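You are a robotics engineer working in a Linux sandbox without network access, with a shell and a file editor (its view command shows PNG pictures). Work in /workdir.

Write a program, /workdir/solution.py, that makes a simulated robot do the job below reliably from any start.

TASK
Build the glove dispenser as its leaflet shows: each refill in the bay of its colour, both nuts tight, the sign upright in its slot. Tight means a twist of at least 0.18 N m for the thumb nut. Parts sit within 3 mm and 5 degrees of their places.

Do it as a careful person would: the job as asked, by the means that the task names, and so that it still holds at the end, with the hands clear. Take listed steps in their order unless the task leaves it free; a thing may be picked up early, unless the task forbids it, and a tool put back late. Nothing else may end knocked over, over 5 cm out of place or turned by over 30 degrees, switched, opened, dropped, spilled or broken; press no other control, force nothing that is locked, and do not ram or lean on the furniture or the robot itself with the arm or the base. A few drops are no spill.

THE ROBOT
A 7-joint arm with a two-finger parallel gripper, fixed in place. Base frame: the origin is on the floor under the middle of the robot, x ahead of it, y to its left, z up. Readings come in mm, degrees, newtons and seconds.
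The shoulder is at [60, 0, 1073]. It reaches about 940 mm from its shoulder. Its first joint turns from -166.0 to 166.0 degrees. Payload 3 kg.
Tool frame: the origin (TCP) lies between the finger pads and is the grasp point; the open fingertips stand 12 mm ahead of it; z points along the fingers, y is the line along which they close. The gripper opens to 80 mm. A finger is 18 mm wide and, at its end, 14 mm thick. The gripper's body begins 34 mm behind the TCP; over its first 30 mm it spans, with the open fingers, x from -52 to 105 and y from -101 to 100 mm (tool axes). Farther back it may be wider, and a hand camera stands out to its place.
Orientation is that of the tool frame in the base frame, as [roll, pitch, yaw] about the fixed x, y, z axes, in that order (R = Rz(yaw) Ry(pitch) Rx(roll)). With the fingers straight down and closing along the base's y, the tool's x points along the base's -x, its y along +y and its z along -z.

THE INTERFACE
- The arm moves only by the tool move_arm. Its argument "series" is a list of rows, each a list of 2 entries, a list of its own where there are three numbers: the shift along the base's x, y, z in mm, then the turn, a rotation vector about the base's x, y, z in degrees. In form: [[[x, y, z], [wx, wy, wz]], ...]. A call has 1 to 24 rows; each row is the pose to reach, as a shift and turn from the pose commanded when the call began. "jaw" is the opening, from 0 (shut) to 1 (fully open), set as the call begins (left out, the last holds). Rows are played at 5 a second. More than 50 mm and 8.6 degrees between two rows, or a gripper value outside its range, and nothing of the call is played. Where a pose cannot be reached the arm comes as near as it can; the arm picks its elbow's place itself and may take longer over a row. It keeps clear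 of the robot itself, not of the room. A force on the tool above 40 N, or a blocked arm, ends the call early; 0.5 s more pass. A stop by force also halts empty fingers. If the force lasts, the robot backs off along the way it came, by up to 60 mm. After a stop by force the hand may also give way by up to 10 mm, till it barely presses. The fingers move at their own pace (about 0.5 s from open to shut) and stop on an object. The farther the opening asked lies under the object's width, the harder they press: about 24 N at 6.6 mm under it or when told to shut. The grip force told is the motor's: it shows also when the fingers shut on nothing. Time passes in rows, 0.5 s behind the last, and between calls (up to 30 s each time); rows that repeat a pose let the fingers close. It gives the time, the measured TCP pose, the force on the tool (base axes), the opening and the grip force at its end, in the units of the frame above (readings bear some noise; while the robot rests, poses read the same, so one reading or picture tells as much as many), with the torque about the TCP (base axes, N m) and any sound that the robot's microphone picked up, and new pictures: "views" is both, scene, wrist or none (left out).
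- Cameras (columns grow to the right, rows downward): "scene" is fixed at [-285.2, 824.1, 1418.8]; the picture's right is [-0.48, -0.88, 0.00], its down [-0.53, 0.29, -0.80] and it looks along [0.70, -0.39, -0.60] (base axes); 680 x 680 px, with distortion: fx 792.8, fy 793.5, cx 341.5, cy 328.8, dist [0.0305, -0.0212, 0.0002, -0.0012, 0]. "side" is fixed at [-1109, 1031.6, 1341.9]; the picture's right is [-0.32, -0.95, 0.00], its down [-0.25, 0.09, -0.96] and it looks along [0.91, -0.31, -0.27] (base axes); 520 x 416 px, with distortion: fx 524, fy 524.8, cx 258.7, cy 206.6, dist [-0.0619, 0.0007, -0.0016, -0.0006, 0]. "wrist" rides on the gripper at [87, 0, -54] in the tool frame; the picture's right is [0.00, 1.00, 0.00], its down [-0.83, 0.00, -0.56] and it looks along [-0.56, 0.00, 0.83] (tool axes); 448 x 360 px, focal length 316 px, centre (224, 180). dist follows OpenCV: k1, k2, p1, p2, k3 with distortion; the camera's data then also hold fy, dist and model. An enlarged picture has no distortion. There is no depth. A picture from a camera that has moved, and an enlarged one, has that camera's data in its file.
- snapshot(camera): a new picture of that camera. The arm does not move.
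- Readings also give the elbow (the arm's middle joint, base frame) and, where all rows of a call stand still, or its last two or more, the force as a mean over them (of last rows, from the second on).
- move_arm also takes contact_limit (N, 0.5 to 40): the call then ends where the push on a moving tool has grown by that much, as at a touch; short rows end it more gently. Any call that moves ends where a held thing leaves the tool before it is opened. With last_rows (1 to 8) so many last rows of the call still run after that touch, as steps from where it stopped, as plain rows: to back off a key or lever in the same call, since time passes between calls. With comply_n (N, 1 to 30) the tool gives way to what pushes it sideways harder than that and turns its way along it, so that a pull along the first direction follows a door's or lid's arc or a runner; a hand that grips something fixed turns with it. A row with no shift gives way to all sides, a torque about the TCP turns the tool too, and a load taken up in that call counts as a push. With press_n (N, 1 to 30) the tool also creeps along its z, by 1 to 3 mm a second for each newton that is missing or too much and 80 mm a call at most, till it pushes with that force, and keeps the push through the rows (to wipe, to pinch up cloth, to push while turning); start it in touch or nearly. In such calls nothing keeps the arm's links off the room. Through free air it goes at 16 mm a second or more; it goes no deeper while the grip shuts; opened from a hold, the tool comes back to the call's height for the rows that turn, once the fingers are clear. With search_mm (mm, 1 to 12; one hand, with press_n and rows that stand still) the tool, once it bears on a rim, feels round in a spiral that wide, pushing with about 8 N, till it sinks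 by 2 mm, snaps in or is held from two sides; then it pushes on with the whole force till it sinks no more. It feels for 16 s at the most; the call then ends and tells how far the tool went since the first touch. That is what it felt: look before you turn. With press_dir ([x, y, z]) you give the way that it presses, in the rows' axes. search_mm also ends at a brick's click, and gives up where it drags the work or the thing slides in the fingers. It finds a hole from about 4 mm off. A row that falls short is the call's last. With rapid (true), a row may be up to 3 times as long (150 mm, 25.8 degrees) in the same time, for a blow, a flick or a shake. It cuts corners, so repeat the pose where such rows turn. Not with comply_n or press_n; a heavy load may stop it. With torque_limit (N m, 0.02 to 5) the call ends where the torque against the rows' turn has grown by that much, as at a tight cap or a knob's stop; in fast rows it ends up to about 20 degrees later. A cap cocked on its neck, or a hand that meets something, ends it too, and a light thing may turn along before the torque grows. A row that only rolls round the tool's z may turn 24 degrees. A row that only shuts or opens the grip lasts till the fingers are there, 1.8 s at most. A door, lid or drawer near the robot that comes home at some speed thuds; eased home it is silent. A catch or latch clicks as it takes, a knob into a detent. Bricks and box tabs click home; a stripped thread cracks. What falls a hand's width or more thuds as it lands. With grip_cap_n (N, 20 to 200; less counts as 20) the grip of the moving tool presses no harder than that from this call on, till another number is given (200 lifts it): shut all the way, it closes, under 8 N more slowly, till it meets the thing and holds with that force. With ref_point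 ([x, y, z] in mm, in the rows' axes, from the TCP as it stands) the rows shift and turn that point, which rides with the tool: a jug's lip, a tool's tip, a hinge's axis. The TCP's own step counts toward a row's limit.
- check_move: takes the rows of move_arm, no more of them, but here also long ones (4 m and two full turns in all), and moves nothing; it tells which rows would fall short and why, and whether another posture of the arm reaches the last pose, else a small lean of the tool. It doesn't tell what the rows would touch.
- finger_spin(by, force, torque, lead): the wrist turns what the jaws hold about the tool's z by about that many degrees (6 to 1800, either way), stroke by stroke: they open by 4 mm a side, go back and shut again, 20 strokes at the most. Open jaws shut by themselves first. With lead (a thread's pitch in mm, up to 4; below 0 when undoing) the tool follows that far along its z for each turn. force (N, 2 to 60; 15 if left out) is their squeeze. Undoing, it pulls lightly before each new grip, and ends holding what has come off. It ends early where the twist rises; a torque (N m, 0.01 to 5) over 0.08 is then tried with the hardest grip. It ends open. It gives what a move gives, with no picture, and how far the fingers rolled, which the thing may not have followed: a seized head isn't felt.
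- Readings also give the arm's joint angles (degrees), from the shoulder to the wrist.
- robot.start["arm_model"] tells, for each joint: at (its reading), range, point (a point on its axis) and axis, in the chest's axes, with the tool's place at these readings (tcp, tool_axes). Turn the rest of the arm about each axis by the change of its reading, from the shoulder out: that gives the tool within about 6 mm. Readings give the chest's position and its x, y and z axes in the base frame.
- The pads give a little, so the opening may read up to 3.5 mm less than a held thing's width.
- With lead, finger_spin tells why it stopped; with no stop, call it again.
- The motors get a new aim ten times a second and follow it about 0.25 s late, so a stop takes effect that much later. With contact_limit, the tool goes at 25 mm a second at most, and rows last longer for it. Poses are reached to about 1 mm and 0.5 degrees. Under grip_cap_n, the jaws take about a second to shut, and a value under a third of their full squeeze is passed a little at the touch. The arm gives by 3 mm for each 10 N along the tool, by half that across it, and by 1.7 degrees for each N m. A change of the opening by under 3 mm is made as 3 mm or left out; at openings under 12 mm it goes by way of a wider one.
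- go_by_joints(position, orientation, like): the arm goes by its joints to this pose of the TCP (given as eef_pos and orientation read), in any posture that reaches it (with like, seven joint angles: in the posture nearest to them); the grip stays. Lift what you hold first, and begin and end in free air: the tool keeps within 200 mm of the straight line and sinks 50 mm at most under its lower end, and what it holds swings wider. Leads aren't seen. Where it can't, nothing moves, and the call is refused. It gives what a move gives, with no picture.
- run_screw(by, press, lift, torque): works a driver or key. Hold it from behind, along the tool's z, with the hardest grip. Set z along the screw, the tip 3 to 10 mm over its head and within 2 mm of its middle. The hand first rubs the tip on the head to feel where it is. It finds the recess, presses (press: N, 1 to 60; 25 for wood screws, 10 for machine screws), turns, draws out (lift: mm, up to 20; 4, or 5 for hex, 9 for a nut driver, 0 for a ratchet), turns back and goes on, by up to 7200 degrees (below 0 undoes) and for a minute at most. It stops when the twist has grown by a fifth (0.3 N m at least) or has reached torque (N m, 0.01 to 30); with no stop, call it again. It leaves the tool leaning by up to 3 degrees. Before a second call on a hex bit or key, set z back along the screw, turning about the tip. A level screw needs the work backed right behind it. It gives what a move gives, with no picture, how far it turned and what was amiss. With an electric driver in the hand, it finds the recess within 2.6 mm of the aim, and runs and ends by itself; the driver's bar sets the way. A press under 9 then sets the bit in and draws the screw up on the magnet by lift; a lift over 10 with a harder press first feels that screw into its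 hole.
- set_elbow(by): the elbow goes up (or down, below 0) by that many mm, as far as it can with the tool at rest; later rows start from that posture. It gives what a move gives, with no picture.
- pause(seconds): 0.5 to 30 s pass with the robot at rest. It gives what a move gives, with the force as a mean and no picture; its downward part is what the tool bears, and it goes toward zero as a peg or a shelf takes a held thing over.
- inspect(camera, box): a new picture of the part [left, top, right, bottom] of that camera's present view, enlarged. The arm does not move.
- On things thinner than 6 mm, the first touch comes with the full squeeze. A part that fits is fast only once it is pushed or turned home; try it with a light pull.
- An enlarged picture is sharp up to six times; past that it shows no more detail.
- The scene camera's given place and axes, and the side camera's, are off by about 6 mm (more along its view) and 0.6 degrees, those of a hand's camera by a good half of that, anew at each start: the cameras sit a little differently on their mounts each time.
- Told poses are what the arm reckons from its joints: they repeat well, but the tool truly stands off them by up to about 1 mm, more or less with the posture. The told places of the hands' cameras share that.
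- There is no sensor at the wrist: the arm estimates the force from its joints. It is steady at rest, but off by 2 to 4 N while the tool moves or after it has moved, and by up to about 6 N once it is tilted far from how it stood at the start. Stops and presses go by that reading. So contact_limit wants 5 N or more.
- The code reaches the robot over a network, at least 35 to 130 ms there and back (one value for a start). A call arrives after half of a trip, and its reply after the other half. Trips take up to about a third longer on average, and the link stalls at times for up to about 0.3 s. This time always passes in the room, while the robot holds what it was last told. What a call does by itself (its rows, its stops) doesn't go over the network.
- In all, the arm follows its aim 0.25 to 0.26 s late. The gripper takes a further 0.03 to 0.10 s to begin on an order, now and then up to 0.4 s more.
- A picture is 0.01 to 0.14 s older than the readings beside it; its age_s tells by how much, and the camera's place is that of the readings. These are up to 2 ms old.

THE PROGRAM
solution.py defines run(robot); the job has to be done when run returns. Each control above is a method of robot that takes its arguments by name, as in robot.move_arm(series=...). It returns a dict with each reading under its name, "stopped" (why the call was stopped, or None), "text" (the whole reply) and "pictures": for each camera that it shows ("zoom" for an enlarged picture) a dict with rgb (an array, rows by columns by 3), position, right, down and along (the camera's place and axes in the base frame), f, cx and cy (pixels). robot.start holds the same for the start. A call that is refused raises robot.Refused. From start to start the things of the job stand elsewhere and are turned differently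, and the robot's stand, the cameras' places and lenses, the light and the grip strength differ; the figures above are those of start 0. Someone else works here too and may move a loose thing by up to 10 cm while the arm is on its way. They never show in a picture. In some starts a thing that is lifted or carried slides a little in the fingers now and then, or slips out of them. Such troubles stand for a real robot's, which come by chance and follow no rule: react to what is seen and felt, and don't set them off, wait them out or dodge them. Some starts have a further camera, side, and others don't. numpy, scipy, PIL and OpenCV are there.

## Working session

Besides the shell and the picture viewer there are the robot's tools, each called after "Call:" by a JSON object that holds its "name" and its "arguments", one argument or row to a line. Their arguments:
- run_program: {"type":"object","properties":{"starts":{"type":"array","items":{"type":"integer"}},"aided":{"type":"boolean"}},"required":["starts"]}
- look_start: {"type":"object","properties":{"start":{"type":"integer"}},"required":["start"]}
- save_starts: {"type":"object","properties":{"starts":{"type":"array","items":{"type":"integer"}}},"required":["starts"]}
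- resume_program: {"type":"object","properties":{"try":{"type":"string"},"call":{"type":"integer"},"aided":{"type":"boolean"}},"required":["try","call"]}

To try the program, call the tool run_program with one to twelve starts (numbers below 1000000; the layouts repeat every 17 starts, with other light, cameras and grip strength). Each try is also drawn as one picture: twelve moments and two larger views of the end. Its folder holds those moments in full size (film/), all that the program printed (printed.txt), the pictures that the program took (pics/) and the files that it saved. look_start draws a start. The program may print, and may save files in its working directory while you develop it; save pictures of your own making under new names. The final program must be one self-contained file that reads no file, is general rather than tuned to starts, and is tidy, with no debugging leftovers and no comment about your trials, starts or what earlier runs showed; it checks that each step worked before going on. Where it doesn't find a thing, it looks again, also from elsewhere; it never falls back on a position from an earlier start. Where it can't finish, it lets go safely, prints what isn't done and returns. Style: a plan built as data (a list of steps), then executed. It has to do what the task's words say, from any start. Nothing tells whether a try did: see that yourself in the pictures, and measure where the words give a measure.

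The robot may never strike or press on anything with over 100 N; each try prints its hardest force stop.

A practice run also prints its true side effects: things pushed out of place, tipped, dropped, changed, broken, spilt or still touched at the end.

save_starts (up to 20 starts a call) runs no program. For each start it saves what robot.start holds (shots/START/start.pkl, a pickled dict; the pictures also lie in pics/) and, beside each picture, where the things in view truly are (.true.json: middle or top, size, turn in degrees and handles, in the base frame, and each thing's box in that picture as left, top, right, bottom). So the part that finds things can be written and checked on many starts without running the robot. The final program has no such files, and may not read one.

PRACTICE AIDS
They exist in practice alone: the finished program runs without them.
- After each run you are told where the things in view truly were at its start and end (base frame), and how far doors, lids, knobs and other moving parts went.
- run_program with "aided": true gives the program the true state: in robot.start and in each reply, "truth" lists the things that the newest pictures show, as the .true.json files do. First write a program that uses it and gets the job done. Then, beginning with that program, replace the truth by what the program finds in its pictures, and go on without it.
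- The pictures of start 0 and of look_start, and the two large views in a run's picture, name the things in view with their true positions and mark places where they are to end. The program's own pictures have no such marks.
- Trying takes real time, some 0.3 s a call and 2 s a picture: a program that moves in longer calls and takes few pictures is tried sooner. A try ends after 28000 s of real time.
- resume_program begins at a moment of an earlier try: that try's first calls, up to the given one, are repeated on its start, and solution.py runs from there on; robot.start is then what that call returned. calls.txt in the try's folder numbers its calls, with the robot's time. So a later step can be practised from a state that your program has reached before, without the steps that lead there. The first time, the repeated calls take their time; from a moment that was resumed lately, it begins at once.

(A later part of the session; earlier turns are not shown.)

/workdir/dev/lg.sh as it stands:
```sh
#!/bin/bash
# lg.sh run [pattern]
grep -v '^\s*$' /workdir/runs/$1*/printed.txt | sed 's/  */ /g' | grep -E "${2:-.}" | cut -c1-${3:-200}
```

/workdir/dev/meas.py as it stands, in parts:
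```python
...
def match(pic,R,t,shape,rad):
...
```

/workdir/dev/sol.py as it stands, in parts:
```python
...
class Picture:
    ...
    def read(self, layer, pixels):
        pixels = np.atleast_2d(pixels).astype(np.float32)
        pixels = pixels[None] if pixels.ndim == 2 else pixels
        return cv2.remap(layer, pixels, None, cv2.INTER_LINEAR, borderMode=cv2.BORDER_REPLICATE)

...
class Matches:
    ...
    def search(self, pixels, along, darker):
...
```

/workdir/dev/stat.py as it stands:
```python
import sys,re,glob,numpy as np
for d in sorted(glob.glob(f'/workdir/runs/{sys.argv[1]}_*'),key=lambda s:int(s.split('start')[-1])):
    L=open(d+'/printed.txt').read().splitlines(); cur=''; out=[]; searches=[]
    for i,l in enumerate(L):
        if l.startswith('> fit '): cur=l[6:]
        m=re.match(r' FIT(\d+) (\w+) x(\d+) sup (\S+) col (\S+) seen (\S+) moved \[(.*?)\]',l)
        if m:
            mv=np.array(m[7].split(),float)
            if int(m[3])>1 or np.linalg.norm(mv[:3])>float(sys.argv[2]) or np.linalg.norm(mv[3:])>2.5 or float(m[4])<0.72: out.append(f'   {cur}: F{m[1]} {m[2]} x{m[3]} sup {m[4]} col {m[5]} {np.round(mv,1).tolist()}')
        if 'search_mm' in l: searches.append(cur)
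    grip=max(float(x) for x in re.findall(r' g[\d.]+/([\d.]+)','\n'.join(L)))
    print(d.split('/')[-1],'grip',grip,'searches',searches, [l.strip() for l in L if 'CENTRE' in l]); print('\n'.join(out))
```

```bash
cd /workdir && python - <<'EOF'
import re,glob
for d in sorted(glob.glob('runs/024_*')+glob.glob('runs/022_start[46]')):
    L=open(d+'/printed.txt').read().splitlines(); prev=None
    for i,l in enumerate(L):
        m=re.match(r'\s+#(\d+) t(\d+) (\w+).*q7 (\S+) ez (\d+)',l)
        if m:
            if m[3]=='finger':
                t=L[i+1]; print(d[-7:],'dt',int(m[2])-int(prev[2]),'q7',prev[4],'->',m[4],'ez',prev[5],m[5],re.search(r"'by': [\d.]+",l)[0],re.search(r'fingers rolled.*',t)[0][:75])
            prev=m
EOF
dev/lg.sh 024_start10 . 150 | awk '/> tighten left/{c++} c==1' | awk '/> stands_fast/{c++} c>=1' | grep -vE "TEXT|FIT" | head -36 | cut -d' ' -f2-3,14-
```

```text
_start4 dt 61 q7 -41.9 -> 110.9 ez 1185 1185 'by': 1800.0 fingers rolled: 1060.0 | strokes: 7
_start4 dt 60 q7 110.0 -> 102.0 ez 1187 1188 'by': 1358.46 fingers rolled: 890.0 | strokes: 6
_start4 dt 41 q7 102.0 -> -65.3 ez 1188 1179 'by': 543.66 fingers rolled: 234.0 | strokes: 5 | stopped: the twist at the wrist rose t
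_start4 dt 49 q7 19.5 -> -83.7 ez 1187 1177 'by': 388.0 fingers rolled: 363.0 | strokes: 6 | stopped: the twist at the wrist rose t
_start4 dt 49 q7 1.2 -> -45.0 ez 1187 1182 'by': 371.5 fingers rolled: 372.0 | strokes: 6
_start4 dt 35 q7 39.7 -> -17.6 ez 1188 1184 'by': 304.61 fingers rolled: 177.0 | strokes: 4 | stopped: the twist at the wrist rose t
_start4 dt 43 q7 67.0 -> -136.0 ez 1189 1170 'by': 322.1 fingers rolled: 322.0 | strokes: 5
_start4 dt 11 q7 -136.0 -> -131.8 ez 1170 1170 'by': 363.6 fingers rolled: 1.0 | strokes: 2 | stopped: the twist at the wrist rose to 
_start6 dt 62 q7 -97.6 -> 115.0 ez 1210 1223 'by': 1800.0 fingers rolled: 1130.0 | strokes: 7
_start6 dt 77 q7 114.4 -> 44.1 ez 1224 1221 'by': 1320.1 fingers rolled: 1042.0 | strokes: 8 | stopped: the twist at the wrist rose 
_start6 dt 62 q7 -31.8 -> 114.9 ez 1254 1252 'by': 1800.0 fingers rolled: 1060.0 | strokes: 7
_start6 dt 69 q7 114.7 -> 116.1 ez 1254 1251 'by': 1635.24 fingers rolled: 1080.0 | strokes: 7
_start6 dt 23 q7 114.2 -> 10.7 ez 1251 1255 'by': 553.65 fingers rolled: 55.0 | strokes: 2 | stopped: the twist at the wrist rose to
start10 dt 67 q7 -53.1 -> 118.8 ez 1268 1270 'by': 1800 fingers rolled: 1090.0 | strokes: 7
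start10 dt 63 q7 117.4 -> 118.6 ez 1271 1269 'by': 1462 fingers rolled: 900.0 | strokes: 6
start10 dt 25 q7 89.4 -> -35.8 ez 1272 1269 'by': 502 fingers rolled: 84.0 | strokes: 3 | stopped: the twist at the wrist rose to
start10 dt 68 q7 -48.7 -> 119.1 ez 1361 1355 'by': 1800 fingers rolled: 1090.0 | strokes: 7
start10 dt 65 q7 117.7 -> 119.1 ez 1353 1353 'by': 1433 fingers rolled: 900.0 | strokes: 6
start10 dt 35 q7 118.1 -> -31.2 ez 1352 1359 'by': 608 fingers rolled: 183.0 | strokes: 4 | stopped: the twist at the wrist rose t
start12 dt 65 q7 -35.1 -> 118.8 ez 1244 1271 'by': 1800 fingers rolled: 1080.0 | strokes: 7
start12 dt 64 q7 117.9 -> 118.8 ez 1273 1271 'by': 1407 fingers rolled: 900.0 | strokes: 6
start12 dt 23 q7 89.2 -> -27.2 ez 1273 1268 'by': 453 fingers rolled: 85.0 | strokes: 3 | stopped: the twist at the wrist rose to
start12 dt 66 q7 -33.3 -> 118.9 ez 1353 1353 'by': 1800 fingers rolled: 1070.0 | strokes: 7
start12 dt 53 q7 115.8 -> 119.2 ez 1352 1317 'by': 1221 fingers rolled: 361.0 | strokes: 9 | stopped: the arm has no room for the s
start12 dt 23 q7 119.0 -> 119.0 ez 1321 1321 'by': 1006 fingers rolled: 0.0 | strokes: 3 | stopped: the arm has no room for the str
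start12 dt 22 q7 119.0 -> 118.9 ez 1321 1321 'by': 974 fingers rolled: 0.0 | strokes: 3 | stopped: the arm has no room for the str
start12 dt 22 q7 119.1 -> 119.1 ez 1322 1322 'by': 1024 fingers rolled: 0.0 | strokes: 3 | stopped: the arm has no room for the str
start12 dt 23 q7 119.2 -> 119.2 ez 1322 1322 'by': 911 fingers rolled: 0.0 | strokes: 3 | stopped: the arm has no room for the str
start12 dt 13 q7 119.2 -> 119.2 ez 1322 1322 'by': 938 fingers rolled: 0.0 | strokes: 3 | stopped: the arm has no room for the str
_start9 dt 62 q7 72.6 -> 89.7 ez 1392 1391 'by': 1800 fingers rolled: 920.0 | strokes: 6
_start9 dt 62 q7 90.8 -> 103.1 ez 1391 1390 'by': 1475 fingers rolled: 910.0 | strokes: 6
_start9 dt 37 q7 101.0 -> 35.2 ez 1390 1390 'by': 533 fingers rolled: 312.0 | strokes: 4 | stopped: the twist at the wrist rose t
_start9 dt 65 q7 76.2 -> 118.7 ez 1329 1316 'by': 1800 fingers rolled: 970.0 | strokes: 6
_start9 dt 64 q7 119.7 -> 118.6 ez 1317 1315 'by': 1336 fingers rolled: 900.0 | strokes: 6
stands_fast
#354 t580 492.9, 832.1] F[-0.6, -0.1, 2.1] g38.4/0.0 q7 -2.9 ez 1273 
#355 t582 -> [499.8, 493.2, 832.1] F[-0.7, 0.7, 1.8] g25.0/43.4 q7 -2.9 ez 1273 
TRUE thumb
#356 t584 493.6, 832.1] F[-1.9, -1.8, 1.2] g25.0/42.7 q7 46.7 ez 1274 
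TRUE thumb
#357 t585 493.6, 832.1] F[-0.4, 0.7, 0.4] g25.0/43.4 q7 53.1 ez 1274 
TRUE thumb
#358 t586 493.6, 832.1] F[0.0, -0.8, 1.1] g25.0/42.4 q7 59.2 ez 1274 
TRUE thumb
#359 t587 493.6, 832.1] F[0.7, -0.6, 1.3] g25.0/42.5 q7 65.4 ez 1273 
TRUE thumb
#360 t588 493.6, 832.1] F[0.5, 0.8, 1.9] g25.0/43.3 q7 71.8 ez 1273 
TRUE thumb
#361 t589 493.7, 832.0] F[1.2, 1.1, 2.5] g25.0/43.6 q7 77.8 ez 1272 
TRUE thumb
#362 t590 493.7, 832.0] F[-0.6, 0.5, 0.7] g25.0/43.3 q7 83.3 ez 1271 
TRUE thumb
#363 t591 493.7, 832.0] F[-3.0, -1.0, 1.2] g25.0/42.8 q7 89.4 ez 1271 
#364 t592 -> [500.4, 492.7, 831.8] F[-2.2, -1.6, 1.8] g38.0/0.1 q7 89.4 ez 1272 
HEIGHT stands_fast
TRUE side
TRUE blue
TRUE thumb
#365 t617 [499.9, 493.7, 832.1] F[-0.8, -1.3, 0.3] g39.5/0.0 q7 -35.8 ez 1269 the twi
follow_nut thumb
#366 t618 g39.5/0.0 q7 -35.8 ez 1269 
#369 t619 493.7, 832.1] F[-0.8, -1.3, 0.3] g39.5/0.1 q7 -35.8 ez 1269 
#370 t620 493.7, 832.0] F[-1.0, -0.5, 1.5] g39.5/0.1 q7 -36.7 ez 1268 
#371 t621 493.7, 832.1] F[-1.6, -0.5, 1.7] g39.5/0.1 q7 -36.2 ez 1268 
#372 t622 493.7, 832.0] F[-1.7, -0.5, 1.8] g39.5/0.1 q7 -36.2 ez 1268 
HEIGHT follow_nut
stands_fast
#373 t623 493.7, 832.0] F[-1.6, -0.4, 1.8] g39.5/0.0 q7 -36.2 ez 1268 
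#374 t625 -> [500.0, 493.5, 832.0] F[-2.8, -3.0, 1.4] g24.6/42.7 q7 -35.8 ez 1269 
TRUE thumb
```

```bash
cd /workdir && dev/lg.sh 024_start12 . 170 | awk '/> tighten right/{c++} c==2' | grep -vE "TEXT|pause|TRUE" | head -24; grep -E "^ +#(548|549|566|578|590) " runs/024_start12/printed.txt | head -0; python - <<'EOF'
import json,glob
import re
print([l for l in open('/workdir/runs/024_start12/calls.txt')][565:567])
EOF
```

```text
> tighten right thumb nut
> follow_nut thumb nut
 FIT94 see_loose x1 sup 0.91 col 1.00 seen 1.00 moved [-0.12 -0.4 0.5 -0.27 -0.06 -0. ] at [218.97 465.05 824.07] yaw -154.38 pics [583, 584]
 #585 t959 move_a 2 [[0.0, 0.0, -2.7], [-2.4, 0.6, -0.0]] -> [216.9, 465.5, 836.3] F[-0.9, -0.3, -0.8] g36.7/0.0 q7 119.0 ez 1321 
 #586 t960 move_a 2 [[0.0, 0.0, 0.0], [-2.4, 0.6, -0.0]] -> [216.9, 465.5, 836.3] F[-0.9, -0.4, -0.8] g36.7/0.0 q7 119.0 ez 1321 
 #587 t960 move_a 2 [[0.0, 0.0, 0.0], [-2.4, 0.6, -0.0]] -> [216.9, 465.5, 836.3] F[-0.9, -0.3, -0.8] g36.7/0.0 q7 119.0 ez 1321 
 #588 t962 move_a 2 [[0.0, 0.0, 0.0], [-2.4, 0.6, -0.0]] -> [216.9, 465.5, 836.3] F[-0.8, -0.3, -0.8] g36.7/0.1 q7 119.0 ez 1321 
 #589 t962 move_a 2 [[0.0, 0.0, 0.0], [-2.4, 0.6, -0.0]] -> [216.9, 465.5, 836.3] F[-0.9, -0.4, -0.8] g36.7/0.0 q7 119.0 ez 1321 
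 #590 t963 move_a 2 [[0.0, 0.0, 0.0], [-2.4, 0.6, -0.0]] -> [216.9, 465.5, 836.3] F[-0.9, -0.3, -0.8] g36.7/0.1 q7 119.0 ez 1321 
 #591 t964 move_a 2 [[0.0, 0.0, 0.0], [-2.4, 0.6, -0.0]] -> [216.9, 465.5, 836.3] F[-0.9, -0.4, -0.8] g36.7/0.1 q7 119.0 ez 1321 
 HEIGHT follow_nut 1.9949165406461589
 #592 t987 finger {'by': 1006, 'force': 60, 'torque': 0.35, 'lead': 1.0} -> [217.0, 465.5, 836.3] F[-0.8, -0.3, -0.8] g24.6/38.1 q7 119.0 ez 1321 the arm has no room for 
> follow_nut thumb nut
 FIT95 see_loose x1 sup 0.89 col 1.00 seen 0.84 moved [ 0.05 0.15 -0.29 0.18 -0.07 -0. ] at [218.99 464.89 823.78] yaw -154.38 pics [594, 595]
 #596 t989 move_a 2 [[0.0, 0.0, -3.0], [-2.4, 0.4, -0.0]] -> [217.0, 465.5, 836.3] F[-0.8, -0.4, -0.8] g24.6/37.5 q7 119.0 ez 1321 
 #597 t990 move_a 2 [[0.0, 0.0, 0.0], [-2.4, 0.4, -0.0]] -> [217.0, 465.5, 836.3] F[-0.7, -0.3, -0.9] g24.6/37.8 q7 119.0 ez 1321 
 #598 t991 move_a 2 [[0.0, 0.0, 0.0], [-2.4, 0.4, -0.0]] -> [217.0, 465.5, 836.3] F[-0.8, -0.2, -0.8] g24.6/37.9 q7 119.0 ez 1321 
 #599 t992 move_a 2 [[0.0, 0.0, 0.0], [-2.4, 0.4, -0.0]] -> [217.0, 465.5, 836.3] F[-0.7, -0.4, -0.8] g24.6/38.5 q7 119.0 ez 1321 
 #600 t993 move_a 2 [[0.0, 0.0, 0.0], [-2.4, 0.4, -0.0]] -> [217.0, 465.5, 836.3] F[-0.7, -0.4, -0.8] g24.6/38.5 q7 119.0 ez 1321 
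 #601 t994 move_a 2 [[0.0, 0.0, 0.0], [-2.4, 0.4, -0.0]] -> [217.0, 465.5, 836.3] F[-0.8, -0.4, -0.8] g24.6/38.5 q7 119.0 ez 1321 
 #602 t995 move_a 2 [[0.0, 0.0, 0.0], [-2.4, 0.4, -0.0]] -> [217.0, 465.5, 836.3] F[-0.7, -0.3, -0.8] g24.6/37.8 q7 119.0 ez 1321 
 HEIGHT follow_nut 1.700345152044065
> stands_fast
 #603 t995 move_a 23 [[0.0, 0.0, 0.0], [-1.7, 4.1, -159.6]] -> [217.0, 465.5, 836.3] F[-0.8, -0.4, -0.8] g24.6/38.5 q7 119.0 ez 1321 
['566 942.9 s finger_spin\n', '567 944.0 s pause\n']
```

```bash
cd /workdir && dev/lg.sh 024_start9 . 190 | awk '/> fit keeper/{c++} c==1' | awk '/> line_up/{c++} c==1' | grep -vE "TEXT|pause" | head -34;  dev/lg.sh 024_start10 . 190 | awk '/> fit sign/{c++} c==1' | awk '/> line_up/{c++} c==1' | grep -vE "TEXT wr|pause|0.0, 0.0, 0.0\]\] ->" | head -52
```

```text
> line_up
 TRUE keeper bar [516.0, 206.0, 890.0] 40.0 0
 #285 t354 move_a 6 [[0.0, 0.0, 136.1], [0.0, 0.0, 0.0]] -> [479.6, 174.9, 899.6] F[0.0, -1.0, -0.5] g23.5/40.9 q7 -18.1 ez 1386 
 TRUE keeper bar [321.0, 376.0, 890.0] 73.0 0
 #286 t356 move_a 7 [[-171.9, 154.5, -0.6], [0.3, -0.0, 32.7]] -> [307.1, 329.9, 899.2] F[-0.7, -0.3, -2.9] g23.5/41.2 q7 -17.6 ez 1394 
 FIT54 see_load x1 sup 0.99 col 1.00 seen 0.40 moved [-1.07 0.73 1.58 -0.88 -0.03 0.67] at [323.24 376.37 892.53] yaw 163.17 pics [289, 291]
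 FIT55 refit_base x1 sup 0.89 col 1.00 seen 0.27 moved [-0.95 -1.2 0.25 -0.08 0.05 0.04] at [340.69 370.85 732.87] yaw 72.59 pics [289, 290]
 TRUE keeper bar [321.0, 375.0, 844.0] 72.0 1
 #292 t360 move_a 3 [[-0.3, -0.3, -44.7], [-0.9, 0.6, -0.6]] -> [307.2, 329.2, 854.2] F[1.1, -0.1, -2.0] g23.5/41.2 q7 -19.9 ez 1384 
 FIT56 see_load x1 sup 0.96 col 1.00 seen 0.40 moved [-0.15 -0.02 0.21 -0.05 -0.04 0. ] at [323.51 375.6 846.99] yaw 162.68 pics [294, 296]
 FIT57 refit_base x1 sup 0.86 col 1.00 seen 0.23 moved [ 0.06 -0.21 0.06 -0.03 0.03 0.08] at [340.91 370.85 732.94] yaw 72.67 pics [294, 295]
 FIT58 refine_base x1 sup 0.85 col 0.50 seen 0.05 moved [0.05 0.07 0.07 0. 0. 0. ] at [340.86 370.92 733. ] yaw 72.67 pics [295]
> insert
 TRUE keeper bar [296.0, 383.0, 842.0] 72.0 1
 #297 t363 move_a 3 [[-24.8, 8.3, -3.0], [-0.1, -0.2, -0.0]] -> [282.3, 337.9, 851.8] F[0.4, -1.1, -2.2] g23.5/40.4 q7 -16.1 ez 1385 
 TRUE keeper bar [296.0, 383.0, 836.0] 72.0 1
 #298 t364 move_a 2 [[-0.0, -0.0, -5.4], [0.0, 0.0, 0.0]] -> [282.1, 337.6, 845.8] F[0.0, -0.8, -1.4] g23.5/40.8 q7 -16.5 ez 1383 
 TRUE keeper bar [296.0, 383.0, 828.0] 73.0 1
 #299 t366 move_a 5 [[-0.0, -0.0, -9.0], [0.0, 0.0, 0.0]] {'contact_limit': 10} -> [282.0, 337.6, 837.3] F[-0.9, -0.9, -0.9] g23.5/41.2 q7 -18.7 ez 1379 
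 OFF [ 0.5 0.15 18.92 -0.05 -0.22 0.11]
 TRUE keeper bar [296.0, 384.0, 815.0] 72.0 3
 #300 t368 move_a 6 [[-0.0, -0.0, -21.9], [0.0, 0.0, 0.0]] {'contact_limit': 10} -> [281.9, 338.0, 822.2] F[-1.0, -2.1, 0.9] g23.5/40.9 q7 -21.2 ez 1373 stopped in row 6: the force on the to
 FIT59 see_load x1 sup 0.88 col 1.00 seen 0.37 moved [-0.09 0.19 1.73 -2.72 0.01 0.02] at [298.04 384.3 817.15] yaw 162.60 pics [303]
 OFF [ 0.8 -0.13 6.18 -3.26 -0.1 -0.07]
> straighten
 TRUE keeper bar [296.0, 383.0, 819.0] 73.0 1
 #304 t372 move_a 5 [[0.2, 0.3, 4.8], [-3.1, 0.9, 0.1]] -> [282.1, 338.0, 827.9] F[-0.2, -1.1, 0.0] g23.5/41.2 q7 -18.0 ez 1375 
 #305 t373 move_a 2 [[0.0, 0.0, 0.0], [-0.1, -0.1, -0.1]] -> [281.8, 338.1, 828.1] F[-0.8, -1.6, -0.1] g23.5/41.4 q7 -17.5 ez 1375 
 OFF [ 0.74 0.25 9.24 -0.16 -0.04 0.14]
 #306 t375 move_a 7 [[-0.0, -0.0, -12.2], [0.0, 0.0, 0.0]] {'contact_limit': 15.0} -> [282.1, 338.7, 822.3] F[-1.2, -3.6, 0.3] g23.5/40.8 q7 -18.0 ez 1372 stopped in row 7: the force on the 
 FIT60 see_load x1 sup 0.87 col 1.00 seen 0.36 moved [-0.13 -0.46 0.48 -2.29 0. 0. ] at [298.62 384.87 814.91] yaw 162.71 pics [308]
 OFF [ 0.42 -0.85 3.94 -2.35 -0.04 0.04]
> straighten
 #309 t377 move_a 4 [[0.1, 0.3, 4.0], [-2.3, 0.7, -0.0]] -> [282.5, 339.1, 826.6] F[-1.3, -2.6, 1.2] g23.5/41.1 q7 -16.0 ez 1373 
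> line_up
 TRUE gloves sign [627.0, 244.0, 953.0] 28.0 0
 TRUE gloves sign [429.0, 411.0, 952.0] -171.0 0
 #475 t905 move_a 23 [[-175.5, 174.1, -0.3], [-0.0, -0.3, 161.2]] -> [441.0, 412.4, 1005.8] F[-0.4, 0.2, 1.7] g4.0/42.4 q7 -142.7 ez 1378 
 TRUE gloves sign [414.0, 424.0, 953.0] -156.0 0
 #476 t906 move_a 3 [[-16.0, 15.8, -0.0], [0.0, -0.0, 14.7]] -> [424.9, 428.3, 1006.3] F[-0.4, -2.2, 0.2] g4.0/43.3 q7 -154.9 ez 1378 
 FIT96 see_load x1 sup 0.98 col 1.00 seen 0.67 moved [ 0.63 1.94 -0.31 0.1 0.06 -0.16] at [414.34 423.15 951.86] yaw -66.66 pics [478, 479]
 FIT97 refit_base x1 sup 0.91 col 0.99 seen 0.37 moved [ 1.44 1.84 -0.25 0.01 0.01 0.14] at [382.16 488.21 731.24] yaw -156.36 pics [478, 479]
 TRUE gloves sign [411.0, 420.0, 827.0] -156.0 0
 #480 t910 move_a 5 [[-2.6, -2.6, -125.1], [-0.5, -0.0, 0.3]] -> [422.1, 424.8, 880.7] F[-0.4, -0.3, -0.1] g4.0/43.2 q7 -158.1 ez 1347 
 FIT98 see_load x1 sup 0.95 col 1.00 seen 0.67 moved [ 0.28 0.26 0.08 0.04 -0.05 0. ] at [411.71 419.31 826.71] yaw -66.05 pics [483, 484]
 FIT99 refit_base x1 sup 0.93 col 0.50 seen 0.30 moved [-0.09 0.45 0.59 -0.01 0.02 0.08] at [382.42 487.84 731.84] yaw -156.29 pics [483, 484]
 FIT100 refine_base x1 sup 0.99 col 0.50 seen 0.07 moved [-0.03 0.04 0.14 0. -0. -0. ] at [382.46 487.81 731.97] yaw -156.29 pics [484]
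> insert
 TRUE gloves sign [412.0, 421.0, 825.0] -156.0 0
 #485 t914 move_a 2 [[0.4, 0.3, -2.1], [-0.0, -0.1, -0.2]] -> [423.2, 426.1, 879.1] F[0.5, -0.7, -0.5] g4.0/42.8 q7 -158.1 ez 1346 
 TRUE gloves sign [412.0, 421.0, 820.0] -156.0 0
 TRUE gloves sign [412.0, 420.0, 815.0] -156.0 1
 #490 t920 move_a 5 [[-0.0, -0.0, -9.0], [0.0, 0.0, 0.0]] {'contact_limit': 10} -> [424.0, 425.7, 868.1] F[0.0, -1.7, 1.2] g4.0/43.2 q7 -158.5 ez 1342 stopped in row 5: the force on the tool
 FIT101 see_load x1 sup 0.93 col 1.00 seen 0.67 moved [-0.19 -0.05 1.21 -0.31 0.07 0.16] at [412.12 418.97 815.75] yaw -65.89 pics [493]
 OFF [ 0.55 -0.32 16.19 -0.51 -0.15 0.4 ]
> feel_round
 TRUE gloves sign [407.0, 420.0, 808.0] -156.0 7
 #494 t929 move_a 5 [[0.0, 0.0, 0.0], [0.0, 0.0, 0.0]] {'press_n': 10, 'search_mm': 3, 'press_dir': [0, 0, -1]} -> [423.4, 428.3, 859.4] F[-1.8, -0.6, -0.5] g4.0/42.9 q7 -159.0 ez 1332 stopp
 TEXT mean force: [0.04, -0.68, 7.8] | wrist_torque: [0.09, -0.07, 0.03] | the tool went since the first touch: [0.4, 2.8, -9.3] | stops so far: 1, the hardest at 40 N | stopped in row 5: it
 FIT102 see_load x45 sup 0.79 col 1.00 seen 0.56 moved [ 0.15 4.05 -2.94 10.3 -0.06 -0.03] at [412.01 421.15 804.45] yaw -66.42 pics [496]
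 OFF [-1.5 0.43 4.9 4.19 -0.91 -0.1 ]
> straighten
 TRUE gloves sign [412.0, 421.0, 812.0] -156.0 10
 #497 t933 move_a 6 [[8.5, 1.7, 0.9], [-0.9, 4.2, 0.1]] -> [432.3, 430.5, 862.2] F[-0.7, -1.9, 4.2] g4.0/43.1 q7 -161.4 ez 1325 
 #498 t934 move_a 2 [[0.0, 0.0, 0.0], [-0.0, 0.2, 0.1]] -> [432.2, 430.4, 862.1] F[-0.6, -2.3, 4.4] g4.0/43.3 q7 -161.4 ez 1325 
 #499 t935 move_a 2 [[0.0, 0.0, 0.0], [-0.0, 0.2, 0.1]] -> [432.8, 430.1, 862.3] F[-1.8, -1.6, 5.5] g4.0/42.4 q7 -161.8 ez 1325 
 OFF [-0.3 5.03 8.6 0.29 -0.01 0.08]
 #501 t938 move_a 6 [[-0.0, -0.0, -11.6], [0.0, 0.0, 0.0]] {'contact_limit': 15.0} -> [431.9, 430.6, 862.5] F[-1.9, -1.5, 4.0] g4.0/43.4 q7 -161.7 ez 1324 stopped in row 5: the force on the 
 FIT103 see_load x1 sup 0.82 col 1.00 seen 0.61 moved [ 0.08 -1.07 -0.94 -2.45 -0.09 -0.03] at [415.08 421.2 807.38] yaw -66.25 pics [504]
 OFF [-0.31 3.26 7.82 -2.66 -0. 0.03]
> feel_round
 TRUE gloves sign [415.0, 422.0, 807.0] -156.0 6
 #505 t958 move_a 5 [[0.0, 0.0, 0.0], [0.0, 0.0, 0.0]] {'press_n': 10, 'search_mm': 3, 'press_dir': [0, 0, -1]} -> [431.1, 428.8, 858.6] F[-3.1, -2.5, 11.2] g4.2/43.3 q7 -162.5 ez 1324 
 FIT104 see_load x6 sup 0.89 col 1.00 seen 0.52 moved [ 0.51 8.11 -0.3 0.29 0.41 -0.26] at [422.3 423.29 803.26] yaw -64.78 pics [507]
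 OFF [ 0.67 10.71 3.68 -2.08 0.68 1.52]
> feel_round
 TRUE gloves sign [415.0, 422.0, 804.0] -156.0 4
 #508 t976 move_a 5 [[0.0, 0.0, 0.0], [0.0, 0.0, 0.0]] {'press_n': 10, 'search_mm': 3, 'press_dir': [0, 0, -1]} -> [429.3, 428.1, 855.7] F[-6.7, -3.9, 10.3] g4.0/42.8 q7 -160.2 ez 1323 
 FIT105 see_load x1 sup 0.93 col 1.00 seen 0.55 moved [-0.43 -2.84 2.24 -0.25 -0.37 0.23] at [417.24 421.99 802.71] yaw -66.42 pics [510]
 OFF [-0.17 5.55 3.14 -2.83 0.24 -0.13]
> feel_round
 TRUE gloves sign [410.0, 418.0, 800.0] -156.0 2
 #511 t994 move_a 5 [[0.0, 0.0, 0.0], [0.0, 0.0, 0.0]] {'press_n': 10, 'search_mm': 3, 'press_dir': [0, 0, -1]} -> [422.1, 421.6, 852.5] F[-1.1, -1.3, 1.6] g4.0/43.0 q7 -160.0 ez 1331 stoppe
 TEXT mean force: [-3.56, -2.18, 8.62] | wrist_torque: [0.18, -0.16, 0.03] | the tool went since the first touch: [-7.4, -6.6, -3.4] | stops so far: 1, the hardest at 40 N | stopped in row 5
 FIT106 see_load x1 sup 0.85 col 1.00 seen 0.53 moved [-0.07 -0.37 0.78 0.6 -0.17 0.09] at [411.3 417.84 799.82] yaw -66.47 pics [513]
 OFF [ 1.23 -1.56 0.26 0.47 1.85 -0.2 ]
```

```bash
cd /workdir && dev/lg.sh 024_start10 "^ #(23[6-9]|24[0-2]|48[5-9]) " 170;  for s in 9 10 12; do dev/lg.sh 024_start$s . 170 | grep -A3 "> let_go" | grep "jaw" | sed -E "s/.*'jaw': ([0-9.]+).*F(\[.*\]) g([^ ]+) .*/\1 \3/" | tr '\n' ';'; echo; done; python dev/stat.py 024 3.2 2>&1 | grep -v "^ *$" | head -40
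```

```text
 #236 t311 move_a 5 [[-0.0, -0.0, -8.8], [0.0, 0.0, 0.0]] {'contact_limit': 10} -> [327.1, 470.6, 799.2] F[-0.3, -2.8, 1.8] g39.5/42.9 q7 -47.9 ez 1318 stopped in row 5: 
 #237 t312 pause {'seconds': 0.5} -> [327.1, 470.5, 799.2] F[-0.3, -3.0, 1.4] g39.5/42.9 q7 -47.9 ez 1318 
 #239 t313 move_a 2 [[0.0, 0.0, 0.0], [0.0, 0.0, 0.0]] {'jaw': 0.48} -> [326.9, 469.8, 799.0] F[-0.4, -1.9, 1.2] g39.7/22.6 q7 -48.0 ez 1318 
 #240 t314 move_a 2 [[0.0, 0.0, 0.0], [0.0, 0.0, 0.0]] {'jaw': 0.55} -> [327.1, 469.1, 798.7] F[-0.6, -1.4, 0.8] g48.7/0.1 q7 -48.3 ez 1318 stopped in row 1: the force on
 #241 t316 move_a 5 [[0.0, 0.0, 40.0], [0.0, 0.0, 0.0]] -> [326.5, 469.5, 838.9] F[-1.3, -0.4, 0.4] g48.7/0.0 q7 -49.1 ez 1338 
 #242 t317 move_a 3 [[0.0, 0.0, 52.7], [0.0, 0.0, 0.0]] -> [326.3, 469.6, 892.5] F[-1.1, -0.5, 0.9] g48.7/0.1 q7 -50.4 ez 1359 
 #485 t914 move_a 2 [[0.4, 0.3, -2.1], [-0.0, -0.1, -0.2]] -> [423.2, 426.1, 879.1] F[0.5, -0.7, -0.5] g4.0/42.8 q7 -158.1 ez 1346 
 #486 t915 move_a 2 [[-0.0, -0.0, -5.2], [0.0, 0.0, 0.0]] -> [423.7, 426.1, 873.5] F[0.7, -1.0, 0.0] g4.0/42.6 q7 -158.2 ez 1344 
 #487 t916 move_a 2 [[-0.5, -0.5, 0.0], [0.0, 0.0, 0.0]] -> [422.3, 425.3, 873.8] F[-0.3, -1.0, -0.9] g4.0/42.7 q7 -158.2 ez 1345 
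 #488 t917 move_a 2 [[0.3, -0.0, 0.0], [0.0, 0.0, 0.0]] -> [422.3, 425.3, 873.7] F[-0.3, -1.0, -0.8] g4.0/43.0 q7 -158.2 ez 1345 
 #489 t918 move_a 2 [[0.3, -0.0, 0.0], [0.0, 0.0, 0.0]] -> [423.0, 425.2, 873.5] F[-0.6, -0.7, -0.4] g4.0/43.3 q7 -158.3 ez 1344 
0.21 18.0/21.3;0.28 22.1/0.0;0.21 18.0/20.3;0.28 22.1/0.1;0.48 39.8/21.2;0.55 43.9/0.2;0.48 39.8/21.4;0.55 43.9/0.0;0.48 39.8/21.1;0.55 43.9/0.0;0.28 23.8/21.0;0.35 27.9/0.0;0.29 24.8/21.5;0.47 37.7/0.0;0.29 24.8/21.7;0.47 37.7/0.0;
0.21 18.1/21.6;0.28 22.1/0.1;0.21 18.1/21.0;0.28 22.1/0.0;0.49 39.9/21.5;0.55 44.1/0.0;0.48 39.9/22.2;0.55 43.9/0.0;0.48 39.7/22.6;0.55 48.7/0.1;0.28 23.7/22.0;0.35 27.7/0.0;0.3 25.0/23.0;0.47 37.8/0.1;0.3 24.8/23.1;0.47 37.8/0.2;0.3 23.9/0.1;
0.21 17.9/18.8;0.28 21.8/0.0;0.21 17.9/18.8;0.28 21.8/0.0;0.48 39.8/19.8;0.55 43.7/0.1;0.48 39.8/20.1;0.55 43.7/0.1;0.48 39.8/19.7;0.55 43.7/0.0;0.29 23.8/20.2;0.35 27.7/0.1;0.3 24.6/19.9;0.47 37.8/0.1;0.3 25.0/20.0;0.47 37.8/0.0;
024_start9 grip 41.8 searches ['keeper bar'] ['CENTRE (np.float64(1.3453255207816894),)']
   : F0 calibrate x5 sup 0.72 col 0.50 [0.1, -0.6, 0.5, -0.0, 0.0, 0.0]
   orange refill: F43 see_loose x9 sup 0.81 col 0.95 [0.2, -0.1, 0.1, -0.1, 0.0, -0.1]
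   keeper bar: F59 see_load x1 sup 0.88 col 1.00 [-0.1, 0.2, 1.7, -2.7, 0.0, 0.0]
   left thumb nut: F78 seen_in_seat x1 sup 0.68 col 1.00 [0.1, 0.2, 0.4, -0.2, 0.2, -0.0]
   right thumb nut: F90 see_loose x9 sup 0.80 col 1.00 [0.1, 0.2, -0.3, 0.0, 0.0, -0.0]
   right thumb nut: F91 see_loose x9 sup 0.81 col 1.00 [0.4, 0.1, 0.0, 0.0, -0.1, 0.0]
   right thumb nut: F93 see_loose x9 sup 0.85 col 1.00 [0.1, 0.2, -0.1, -0.0, 0.0, 0.0]
   right thumb nut: F94 see_loose x9 sup 0.83 col 1.00 [0.2, -0.0, 0.2, 0.0, -0.0, -0.0]
024_start10 grip 43.7 searches ['keeper bar', 'sign', 'sign', 'sign', 'sign'] ['CENTRE (np.float64(-1.1692980021776662),)']
   : F0 calibrate x5 sup 1.00 col 0.50 [1.5, 0.4, -0.6, 0.0, 0.0, -0.0]
   blue refill: F28 refine_base x1 sup 0.61 col 0.50 [-0.0, -0.0, -0.0, 0.0, -0.0, -0.0]
   green refill: F40 refine_base x1 sup 0.67 col 0.50 [-0.0, -0.0, -0.0, 0.0, -0.0, -0.0]
   orange refill: F50 refine_base x1 sup 0.68 col 0.50 [-0.0, 0.0, 0.0, 0.0, -0.0, 0.0]
   left thumb nut: F79 seen_in_seat x1 sup 0.65 col 1.00 [-0.1, 0.1, 0.1, 0.2, -0.2, 0.0]
   right thumb nut: F85 refit_base x9 sup 0.75 col 0.65 [0.3, -0.4, -0.4, 0.0, -0.0, 0.2]
   right thumb nut: F89 see_loose x1 sup 0.93 col 1.00 [-1.8, 2.8, -1.2, -0.5, -0.2, -0.0]
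   right thumb nut: F91 see_loose x3 sup 0.86 col 1.00 [2.3, -1.7, 1.0, 0.5, -0.2, 0.0]
   sign: F102 see_load x45 sup 0.79 col 1.00 [0.2, 4.0, -2.9, 10.3, -0.1, -0.0]
   sign: F104 see_load x6 sup 0.89 col 1.00 [0.5, 8.1, -0.3, 0.3, 0.4, -0.3]
   sign: F105 see_load x1 sup 0.93 col 1.00 [-0.4, -2.8, 2.2, -0.2, -0.4, 0.2]
   sign: F117 seen_in_seat x1 sup 0.71 col 1.00 [0.0, -0.1, 0.2, 0.0, 0.3, -0.0]
024_start12 grip 38.7 searches [] ['CENTRE (np.float64(-1.3135770115297998),)']
   : F0 calibrate x5 sup 0.90 col 0.50 [1.4, 0.6, -0.3, 0.0, 0.0, -0.0]
   green refill: F39 refit_base x9 sup 0.79 col 0.50 [-0.6, -0.6, 0.1, -0.0, 0.0, 0.0]
   green refill: F41 refit_base x9 sup 0.78 col 0.99 [-0.0, -0.0, 0.3, 0.0, -0.0, -0.0]
   orange refill: F51 refit_base x9 sup 0.76 col 0.50 [0.2, -0.3, 0.0, -0.0, 0.0, 0.1]
   orange refill: F52 refine_base x1 sup 0.69 col 0.50 [0.4, -0.0, 0.1, 0.0, -0.0, -0.0]
   left thumb nut: F68 see_load x4 sup 0.91 col 1.00 [-0.2, 0.9, -3.6, -0.5, -0.1, 0.0]
   left thumb nut: F69 refit_base x9 sup 0.78 col 0.50 [1.0, 1.0, 0.1, 0.0, 0.0, -0.0]
   left thumb nut: F76 see_loose x9 sup 0.81 col 1.00 [0.5, -0.2, 1.2, -0.1, -0.0, 0.0]
   left thumb nut: F77 see_loose x9 sup 0.84 col 1.00 [1.5, -2.1, 0.4, 0.2, -0.0, -0.0]
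   left thumb nut: F78 refit_base x9 sup 0.80 col 1.00 [-1.4, 0.8, -0.0, 0.0, -0.0, 0.1]
   left thumb nut: F79 seen_in_seat x1 sup 0.45 col 1.00 [-0.1, -0.2, 0.2, 0.2, -0.2, -0.0]
   right thumb nut: F86 refit_base x9 sup 0.79 col 0.13 [-1.3, -0.8, 0.5, 0.0, 0.0, -0.0]
   right thumb nut: F88 refit_base x9 sup 0.78 col 0.00 [0.1, 0.1, 0.2, 0.0, -0.0, 0.1]
   right thumb nut: F93 see_loose x9 sup 0.82 col 1.00 [1.4, 0.7, -0.8, 0.2, -0.0, 0.0]
```

```bash
cd /workdir && ls && ls dev dev/src && wc -l dev/src/* && cat dev/src/a_geometry.py dev/src/d_arm.py
```

```text
dev
pics
runs
shots
solution.py
start0
v
dev:
build.py
cal009.pkl
dbg.py
draw.py
e_step.py
ex1.py
ex2.py
ex_lib.py
lay.py
lg.sh
meas.py
meas2.py
meas3.py
mont.py
off.py
probe.py
rect.py
sol.py
src
src_022
stat.py
t1.py
tq1.py
tq2.py
v1.py
v2.py
v3.py
v4.py
v5.py
v6.py
v7.py
v8.py
v9.py

dev/src:
a_geometry.py
b_shapes.py
c_vision.py
d_arm.py
e_kit.py
f_bench.py
g_build.py
h_plan.py
  115 dev/src/a_geometry.py
  210 dev/src/b_shapes.py
  314 dev/src/c_vision.py
  142 dev/src/d_arm.py
   64 dev/src/e_kit.py
  284 dev/src/f_bench.py
  371 dev/src/g_build.py
   57 dev/src/h_plan.py
 1557 total
"""Build the glove dispenser: cheeks, refills, keeper bar, thumb nuts, sign.

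Lengths are in mm and angles in degrees. A pose is a 4 x 4 matrix in the robot's base frame.
Things are found by fitting their edge models to pictures, chiefly those of the hand camera.
"""
import contextlib
import itertools
from dataclasses import dataclass, field

import cv2
import numpy as np
from scipy.optimize import least_squares
from scipy.spatial.transform import Rotation

X, Y, Z = np.eye(3)


class Trouble(Exception):
    """One attempt at a step has failed; the step may be tried again."""


class BadGrip(Trouble):
    """The part in the fingers has to be put down and taken anew."""


class BaseMoved(Trouble):
    """The base has to be looked for anew."""


# ---------------------------------------------------------------- geometry

def first(entry):
    return entry[0]


def shift(x=0.0, y=0.0, z=0.0):
    pose = np.eye(4)
    pose[:3, 3] = x, y, z
    return pose


def turn(axis, angle):
    pose = np.eye(4)
    pose[:3, :3] = Rotation.from_rotvec(np.asarray(axis, float) * angle, degrees=True).as_matrix()
    return pose


def from_twist(twist):
    """The pose of a shift and a rotation vector, given as six numbers."""
    return shift(*twist[:3]) @ turn(twist[3:], 1.0)


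def to_twist(pose):
    return np.r_[pose[:3, 3], Rotation.from_matrix(pose[:3, :3]).as_rotvec(degrees=True)]


def inverse(pose):
    result = np.eye(4)
    result[:3, :3] = pose[:3, :3].T
    result[:3, 3] = -pose[:3, :3].T @ pose[:3, 3]
    return result


def carry(pose, points):
    return np.asarray(points, float) @ pose[:3, :3].T + pose[:3, 3]


def unit(vectors):
    return vectors / (np.linalg.norm(vectors, axis=-1, keepdims=True) + 1e-12)


def wrap(angle):
    return (angle + 180.0) % 360.0 - 180.0


def bearing(vector):
    return float(np.degrees(np.arctan2(vector[1], vector[0])))


def difference(pose, goal):
    """Shift and turn, in base axes, that take a pose to a goal."""
    return np.r_[goal[:3, 3] - pose[:3, 3], to_twist(goal @ inverse(pose))[3:]]


def apart(pose, other):
    """Distance and angle between two poses."""
    step = difference(pose, other)
    return float(np.linalg.norm(step[:3])), float(np.linalg.norm(step[3:]))


def raised(pose, height):
    return shift(z=height) @ pose


def at_height(pose, height):
    return raised(pose, height - pose[2, 3])


def level(pose):
    return shift(*pose[:3, 3]) @ turn(Z, bearing(pose[:3, 0]))


DOWN = turn(X, 180)
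HALF_TURN = turn(Z, 180)


def hand_pose(position, heading, pitch=0.0):
    """Fingers down, the camera's side towards the heading; a positive pitch lowers the camera."""
    return shift(*position) @ turn(Z, heading) @ DOWN @ turn(Y, -pitch)


def heading_of(tool):
    return bearing(np.cross(Z, tool[:3, 1]))


# ---------------------------------------------------------------- the arm

class Arm:
    """Absolute moves, on top of the robot's relative rows."""

    def __init__(self, robot):
        self.robot = robot
        self.note(robot.start)
        model = robot.start["arm_model"]
        shoulder, elbow, wrist = (np.array(model["point"][k]) for k in (1, 3, 5))
        lever = np.array(model["tcp"]) - wrist
        self.shoulder = np.array(robot.start["chest position"]) + shoulder
        self.span = np.linalg.norm(elbow - shoulder) + np.linalg.norm(wrist - elbow)
        self.wrist_back = lever @ np.array(model["tool_axes"])[:, 2]
        self.wrist_side = np.sqrt(lever @ lever - self.wrist_back ** 2)
        self.roll_range = model["range"][6]

    def note(self, reply):
        self.reply = reply
        self.pose = shift(*reply["eef_pos"])
        self.pose[:3, :3] = Rotation.from_euler("xyz", reply["orientation"], degrees=True).as_matrix()
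        self.gap = reply["finger_gap"]
        self.force = np.array(reply["contact_force"])
        self.joints = reply["joint angles"]
        return reply["stopped"]

    def ask(self, control, **arguments):
        try:
            return getattr(self.robot, control)(**arguments)
        except self.robot.Refused as refusal:
            raise Trouble(f"the robot refused: {refusal}") from refusal

    def rest(self):
        """Wait until the arm stands still."""
        for _ in range(6):
            before = self.pose
            self.note(self.ask("pause", seconds=0.5))
            distance, angle = apart(before, self.pose)
            if distance < 0.3 and angle < 0.2:
                return

    def azimuth(self, point):
        return bearing(point - self.shoulder)

    def posture(self, tool):
        """Reach to spare and the last joint's angle for a tool pose, with the elbow up."""
        arm = carry(inverse(tool), self.shoulder) + Z * self.wrist_back
        spare = self.span - np.hypot(np.hypot(arm[0], arm[1]) - self.wrist_side, arm[2])
        middle = np.mean(self.roll_range)
        return spare, wrap(-bearing(arm) - middle) + middle

    def strain(self, tool):
        """Zero for a pose that is easy to reach, above 10 for one that is out of reach."""
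        spare, roll = self.posture(tool)
        margin = min(roll - self.roll_range[0], self.roll_range[1] - roll)
        return (max(0, 1 - spare / 35) ** 2 + max(0, 1 - margin / 45) ** 2) * 3 + 10 * (spare < 3 or margin < 8)

    def path(self, goal, step, swing):
        """Poses along the straight line, rolling the way round that the last joint allows."""
        start = self.pose
        about = heading_of(goal) - heading_of(start)
        wanted = (wrap(self.azimuth(goal[:3, 3]) - self.azimuth(start[:3, 3]))
                  - self.posture(goal)[1] + self.posture(start)[1])
        about = wanted + wrap(about - wanted) if abs(wrap(about)) > 20 else wrap(about)
        rest = difference(start, turn(Z, -about) @ goal)[3:]
        travel = goal[:3, 3] - start[:3, 3]
        count = int(max(1, np.ceil(np.linalg.norm(travel) / step),
                        np.ceil(np.hypot(about, np.linalg.norm(rest)) / swing)))
        poses = []
        for share in np.arange(1, count + 1) / count:
            pose = turn(Z, about * share) @ turn(rest, share) @ start
            pose[:3, 3] = start[:3, 3] + travel * share
            poses.append(pose)
        return poses

    def play(self, steps, **options):
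        """Play rows of shifts and turns. Gives the reason of a stop, or None."""
        series = [[np.round(step[:3], 1).tolist(), np.round(step[3:], 1).tolist()] for step in steps]
        return self.note(self.ask("move_arm", series=series, **options))

    def move(self, goal, step=40.0, swing=7.5, **options):
        """Move straight to the goal and make sure of being there."""
        poses, origin = self.path(goal, step, swing), self.pose
        for start in range(0, len(poses), 22):
            stretch = poses[start:start + 22]
            stop = self.play([difference(origin, pose) for pose in stretch + stretch[-1:]], **options)
            origin = stretch[-1]
            distance, angle = apart(self.pose, origin)
            if stop or distance > 8 or angle > 4:
                raise Trouble(stop or "the arm fell short")

    def settle(self, goal, point):
        """Close in on the goal's orientation, then on the place of the given point, as well as the arm resolves them."""
        held = carry(inverse(goal), point)
        self.creep(lambda: np.r_[NONE, difference(self.pose, goal)[3:]], 0.27)
        self.creep(lambda: np.r_[(point - carry(self.pose, held)) * [1, 1, 0], NONE], 0.45)

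    def creep(self, error, enough):
        """The arm answers in steps, so ask for a part of the error at a time and keep the best of the answers."""
        asked, answers = np.zeros(6), []
        for _ in range(6):
            answers.append((np.linalg.norm(error()), asked))
            if answers[-1][0] < enough:
                return
            step = error() * (1.0 if answers[-1][0] > 4 * enough else 0.6)
            asked = asked + step
            self.nudge(step)
        best = min(answers, key=first)
        if best[0] < np.linalg.norm(error()) - 0.2 * enough:
            self.nudge(best[1] - asked)

    def nudge(self, step):
        if stop := self.play([step, step]):
            raise Trouble(stop)

    def slide(self, distance, step, **options):
        """Go straight up, or down if the distance is below zero. Gives the reason of a stop, or None."""
        count = int(np.clip(np.ceil(abs(distance) / step), 1, 24))
        return self.play([np.r_[Z * distance * (k + 1) / count, NONE] for k in range(count)], **options)

    def set_jaws(self, gap):
        self.play([np.zeros(6)] * 2, jaw=float(np.clip(gap / OPENING, 0, 1)))


def clearance(boxes, others):
    """The least distance between two sets of boxes, as their widest gap along a face's or two edges' normal."""
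    (axes, middle, half), (other_axes, other_middle, other_half) = (
        (np.array([pose[:3, :3].T for pose, _ in group]), np.array([pose[:3, 3] for pose, _ in group]),
         np.array([half for _, half in group])) for group in (boxes, others))
    between = other_middle[None] - middle[:, None]
    reach = np.linalg.norm(half, axis=1)[:, None] + np.linalg.norm(other_half, axis=1)[None]
    a, b = np.nonzero(np.linalg.norm(between, axis=2) < reach + 30)
    if not len(a):
        return 30.0
    crossed = np.cross(axes[a][:, :, None], other_axes[b][:, None]).reshape(-1, 9, 3)
    normals = unit(np.concatenate([axes[a], other_axes[b], crossed], axis=1))
    gaps = (abs(normals @ between[a, b][..., None]) - abs(normals @ axes[a].transpose(0, 2, 1)) @ half[a][..., None]
            - abs(normals @ other_axes[b].transpose(0, 2, 1)) @ other_half[b][..., None])[..., 0]
    gaps[np.linalg.norm(normals, axis=2) < 0.9] = -np.inf
    return float(min(30.0, gaps.max(1).min()))
```

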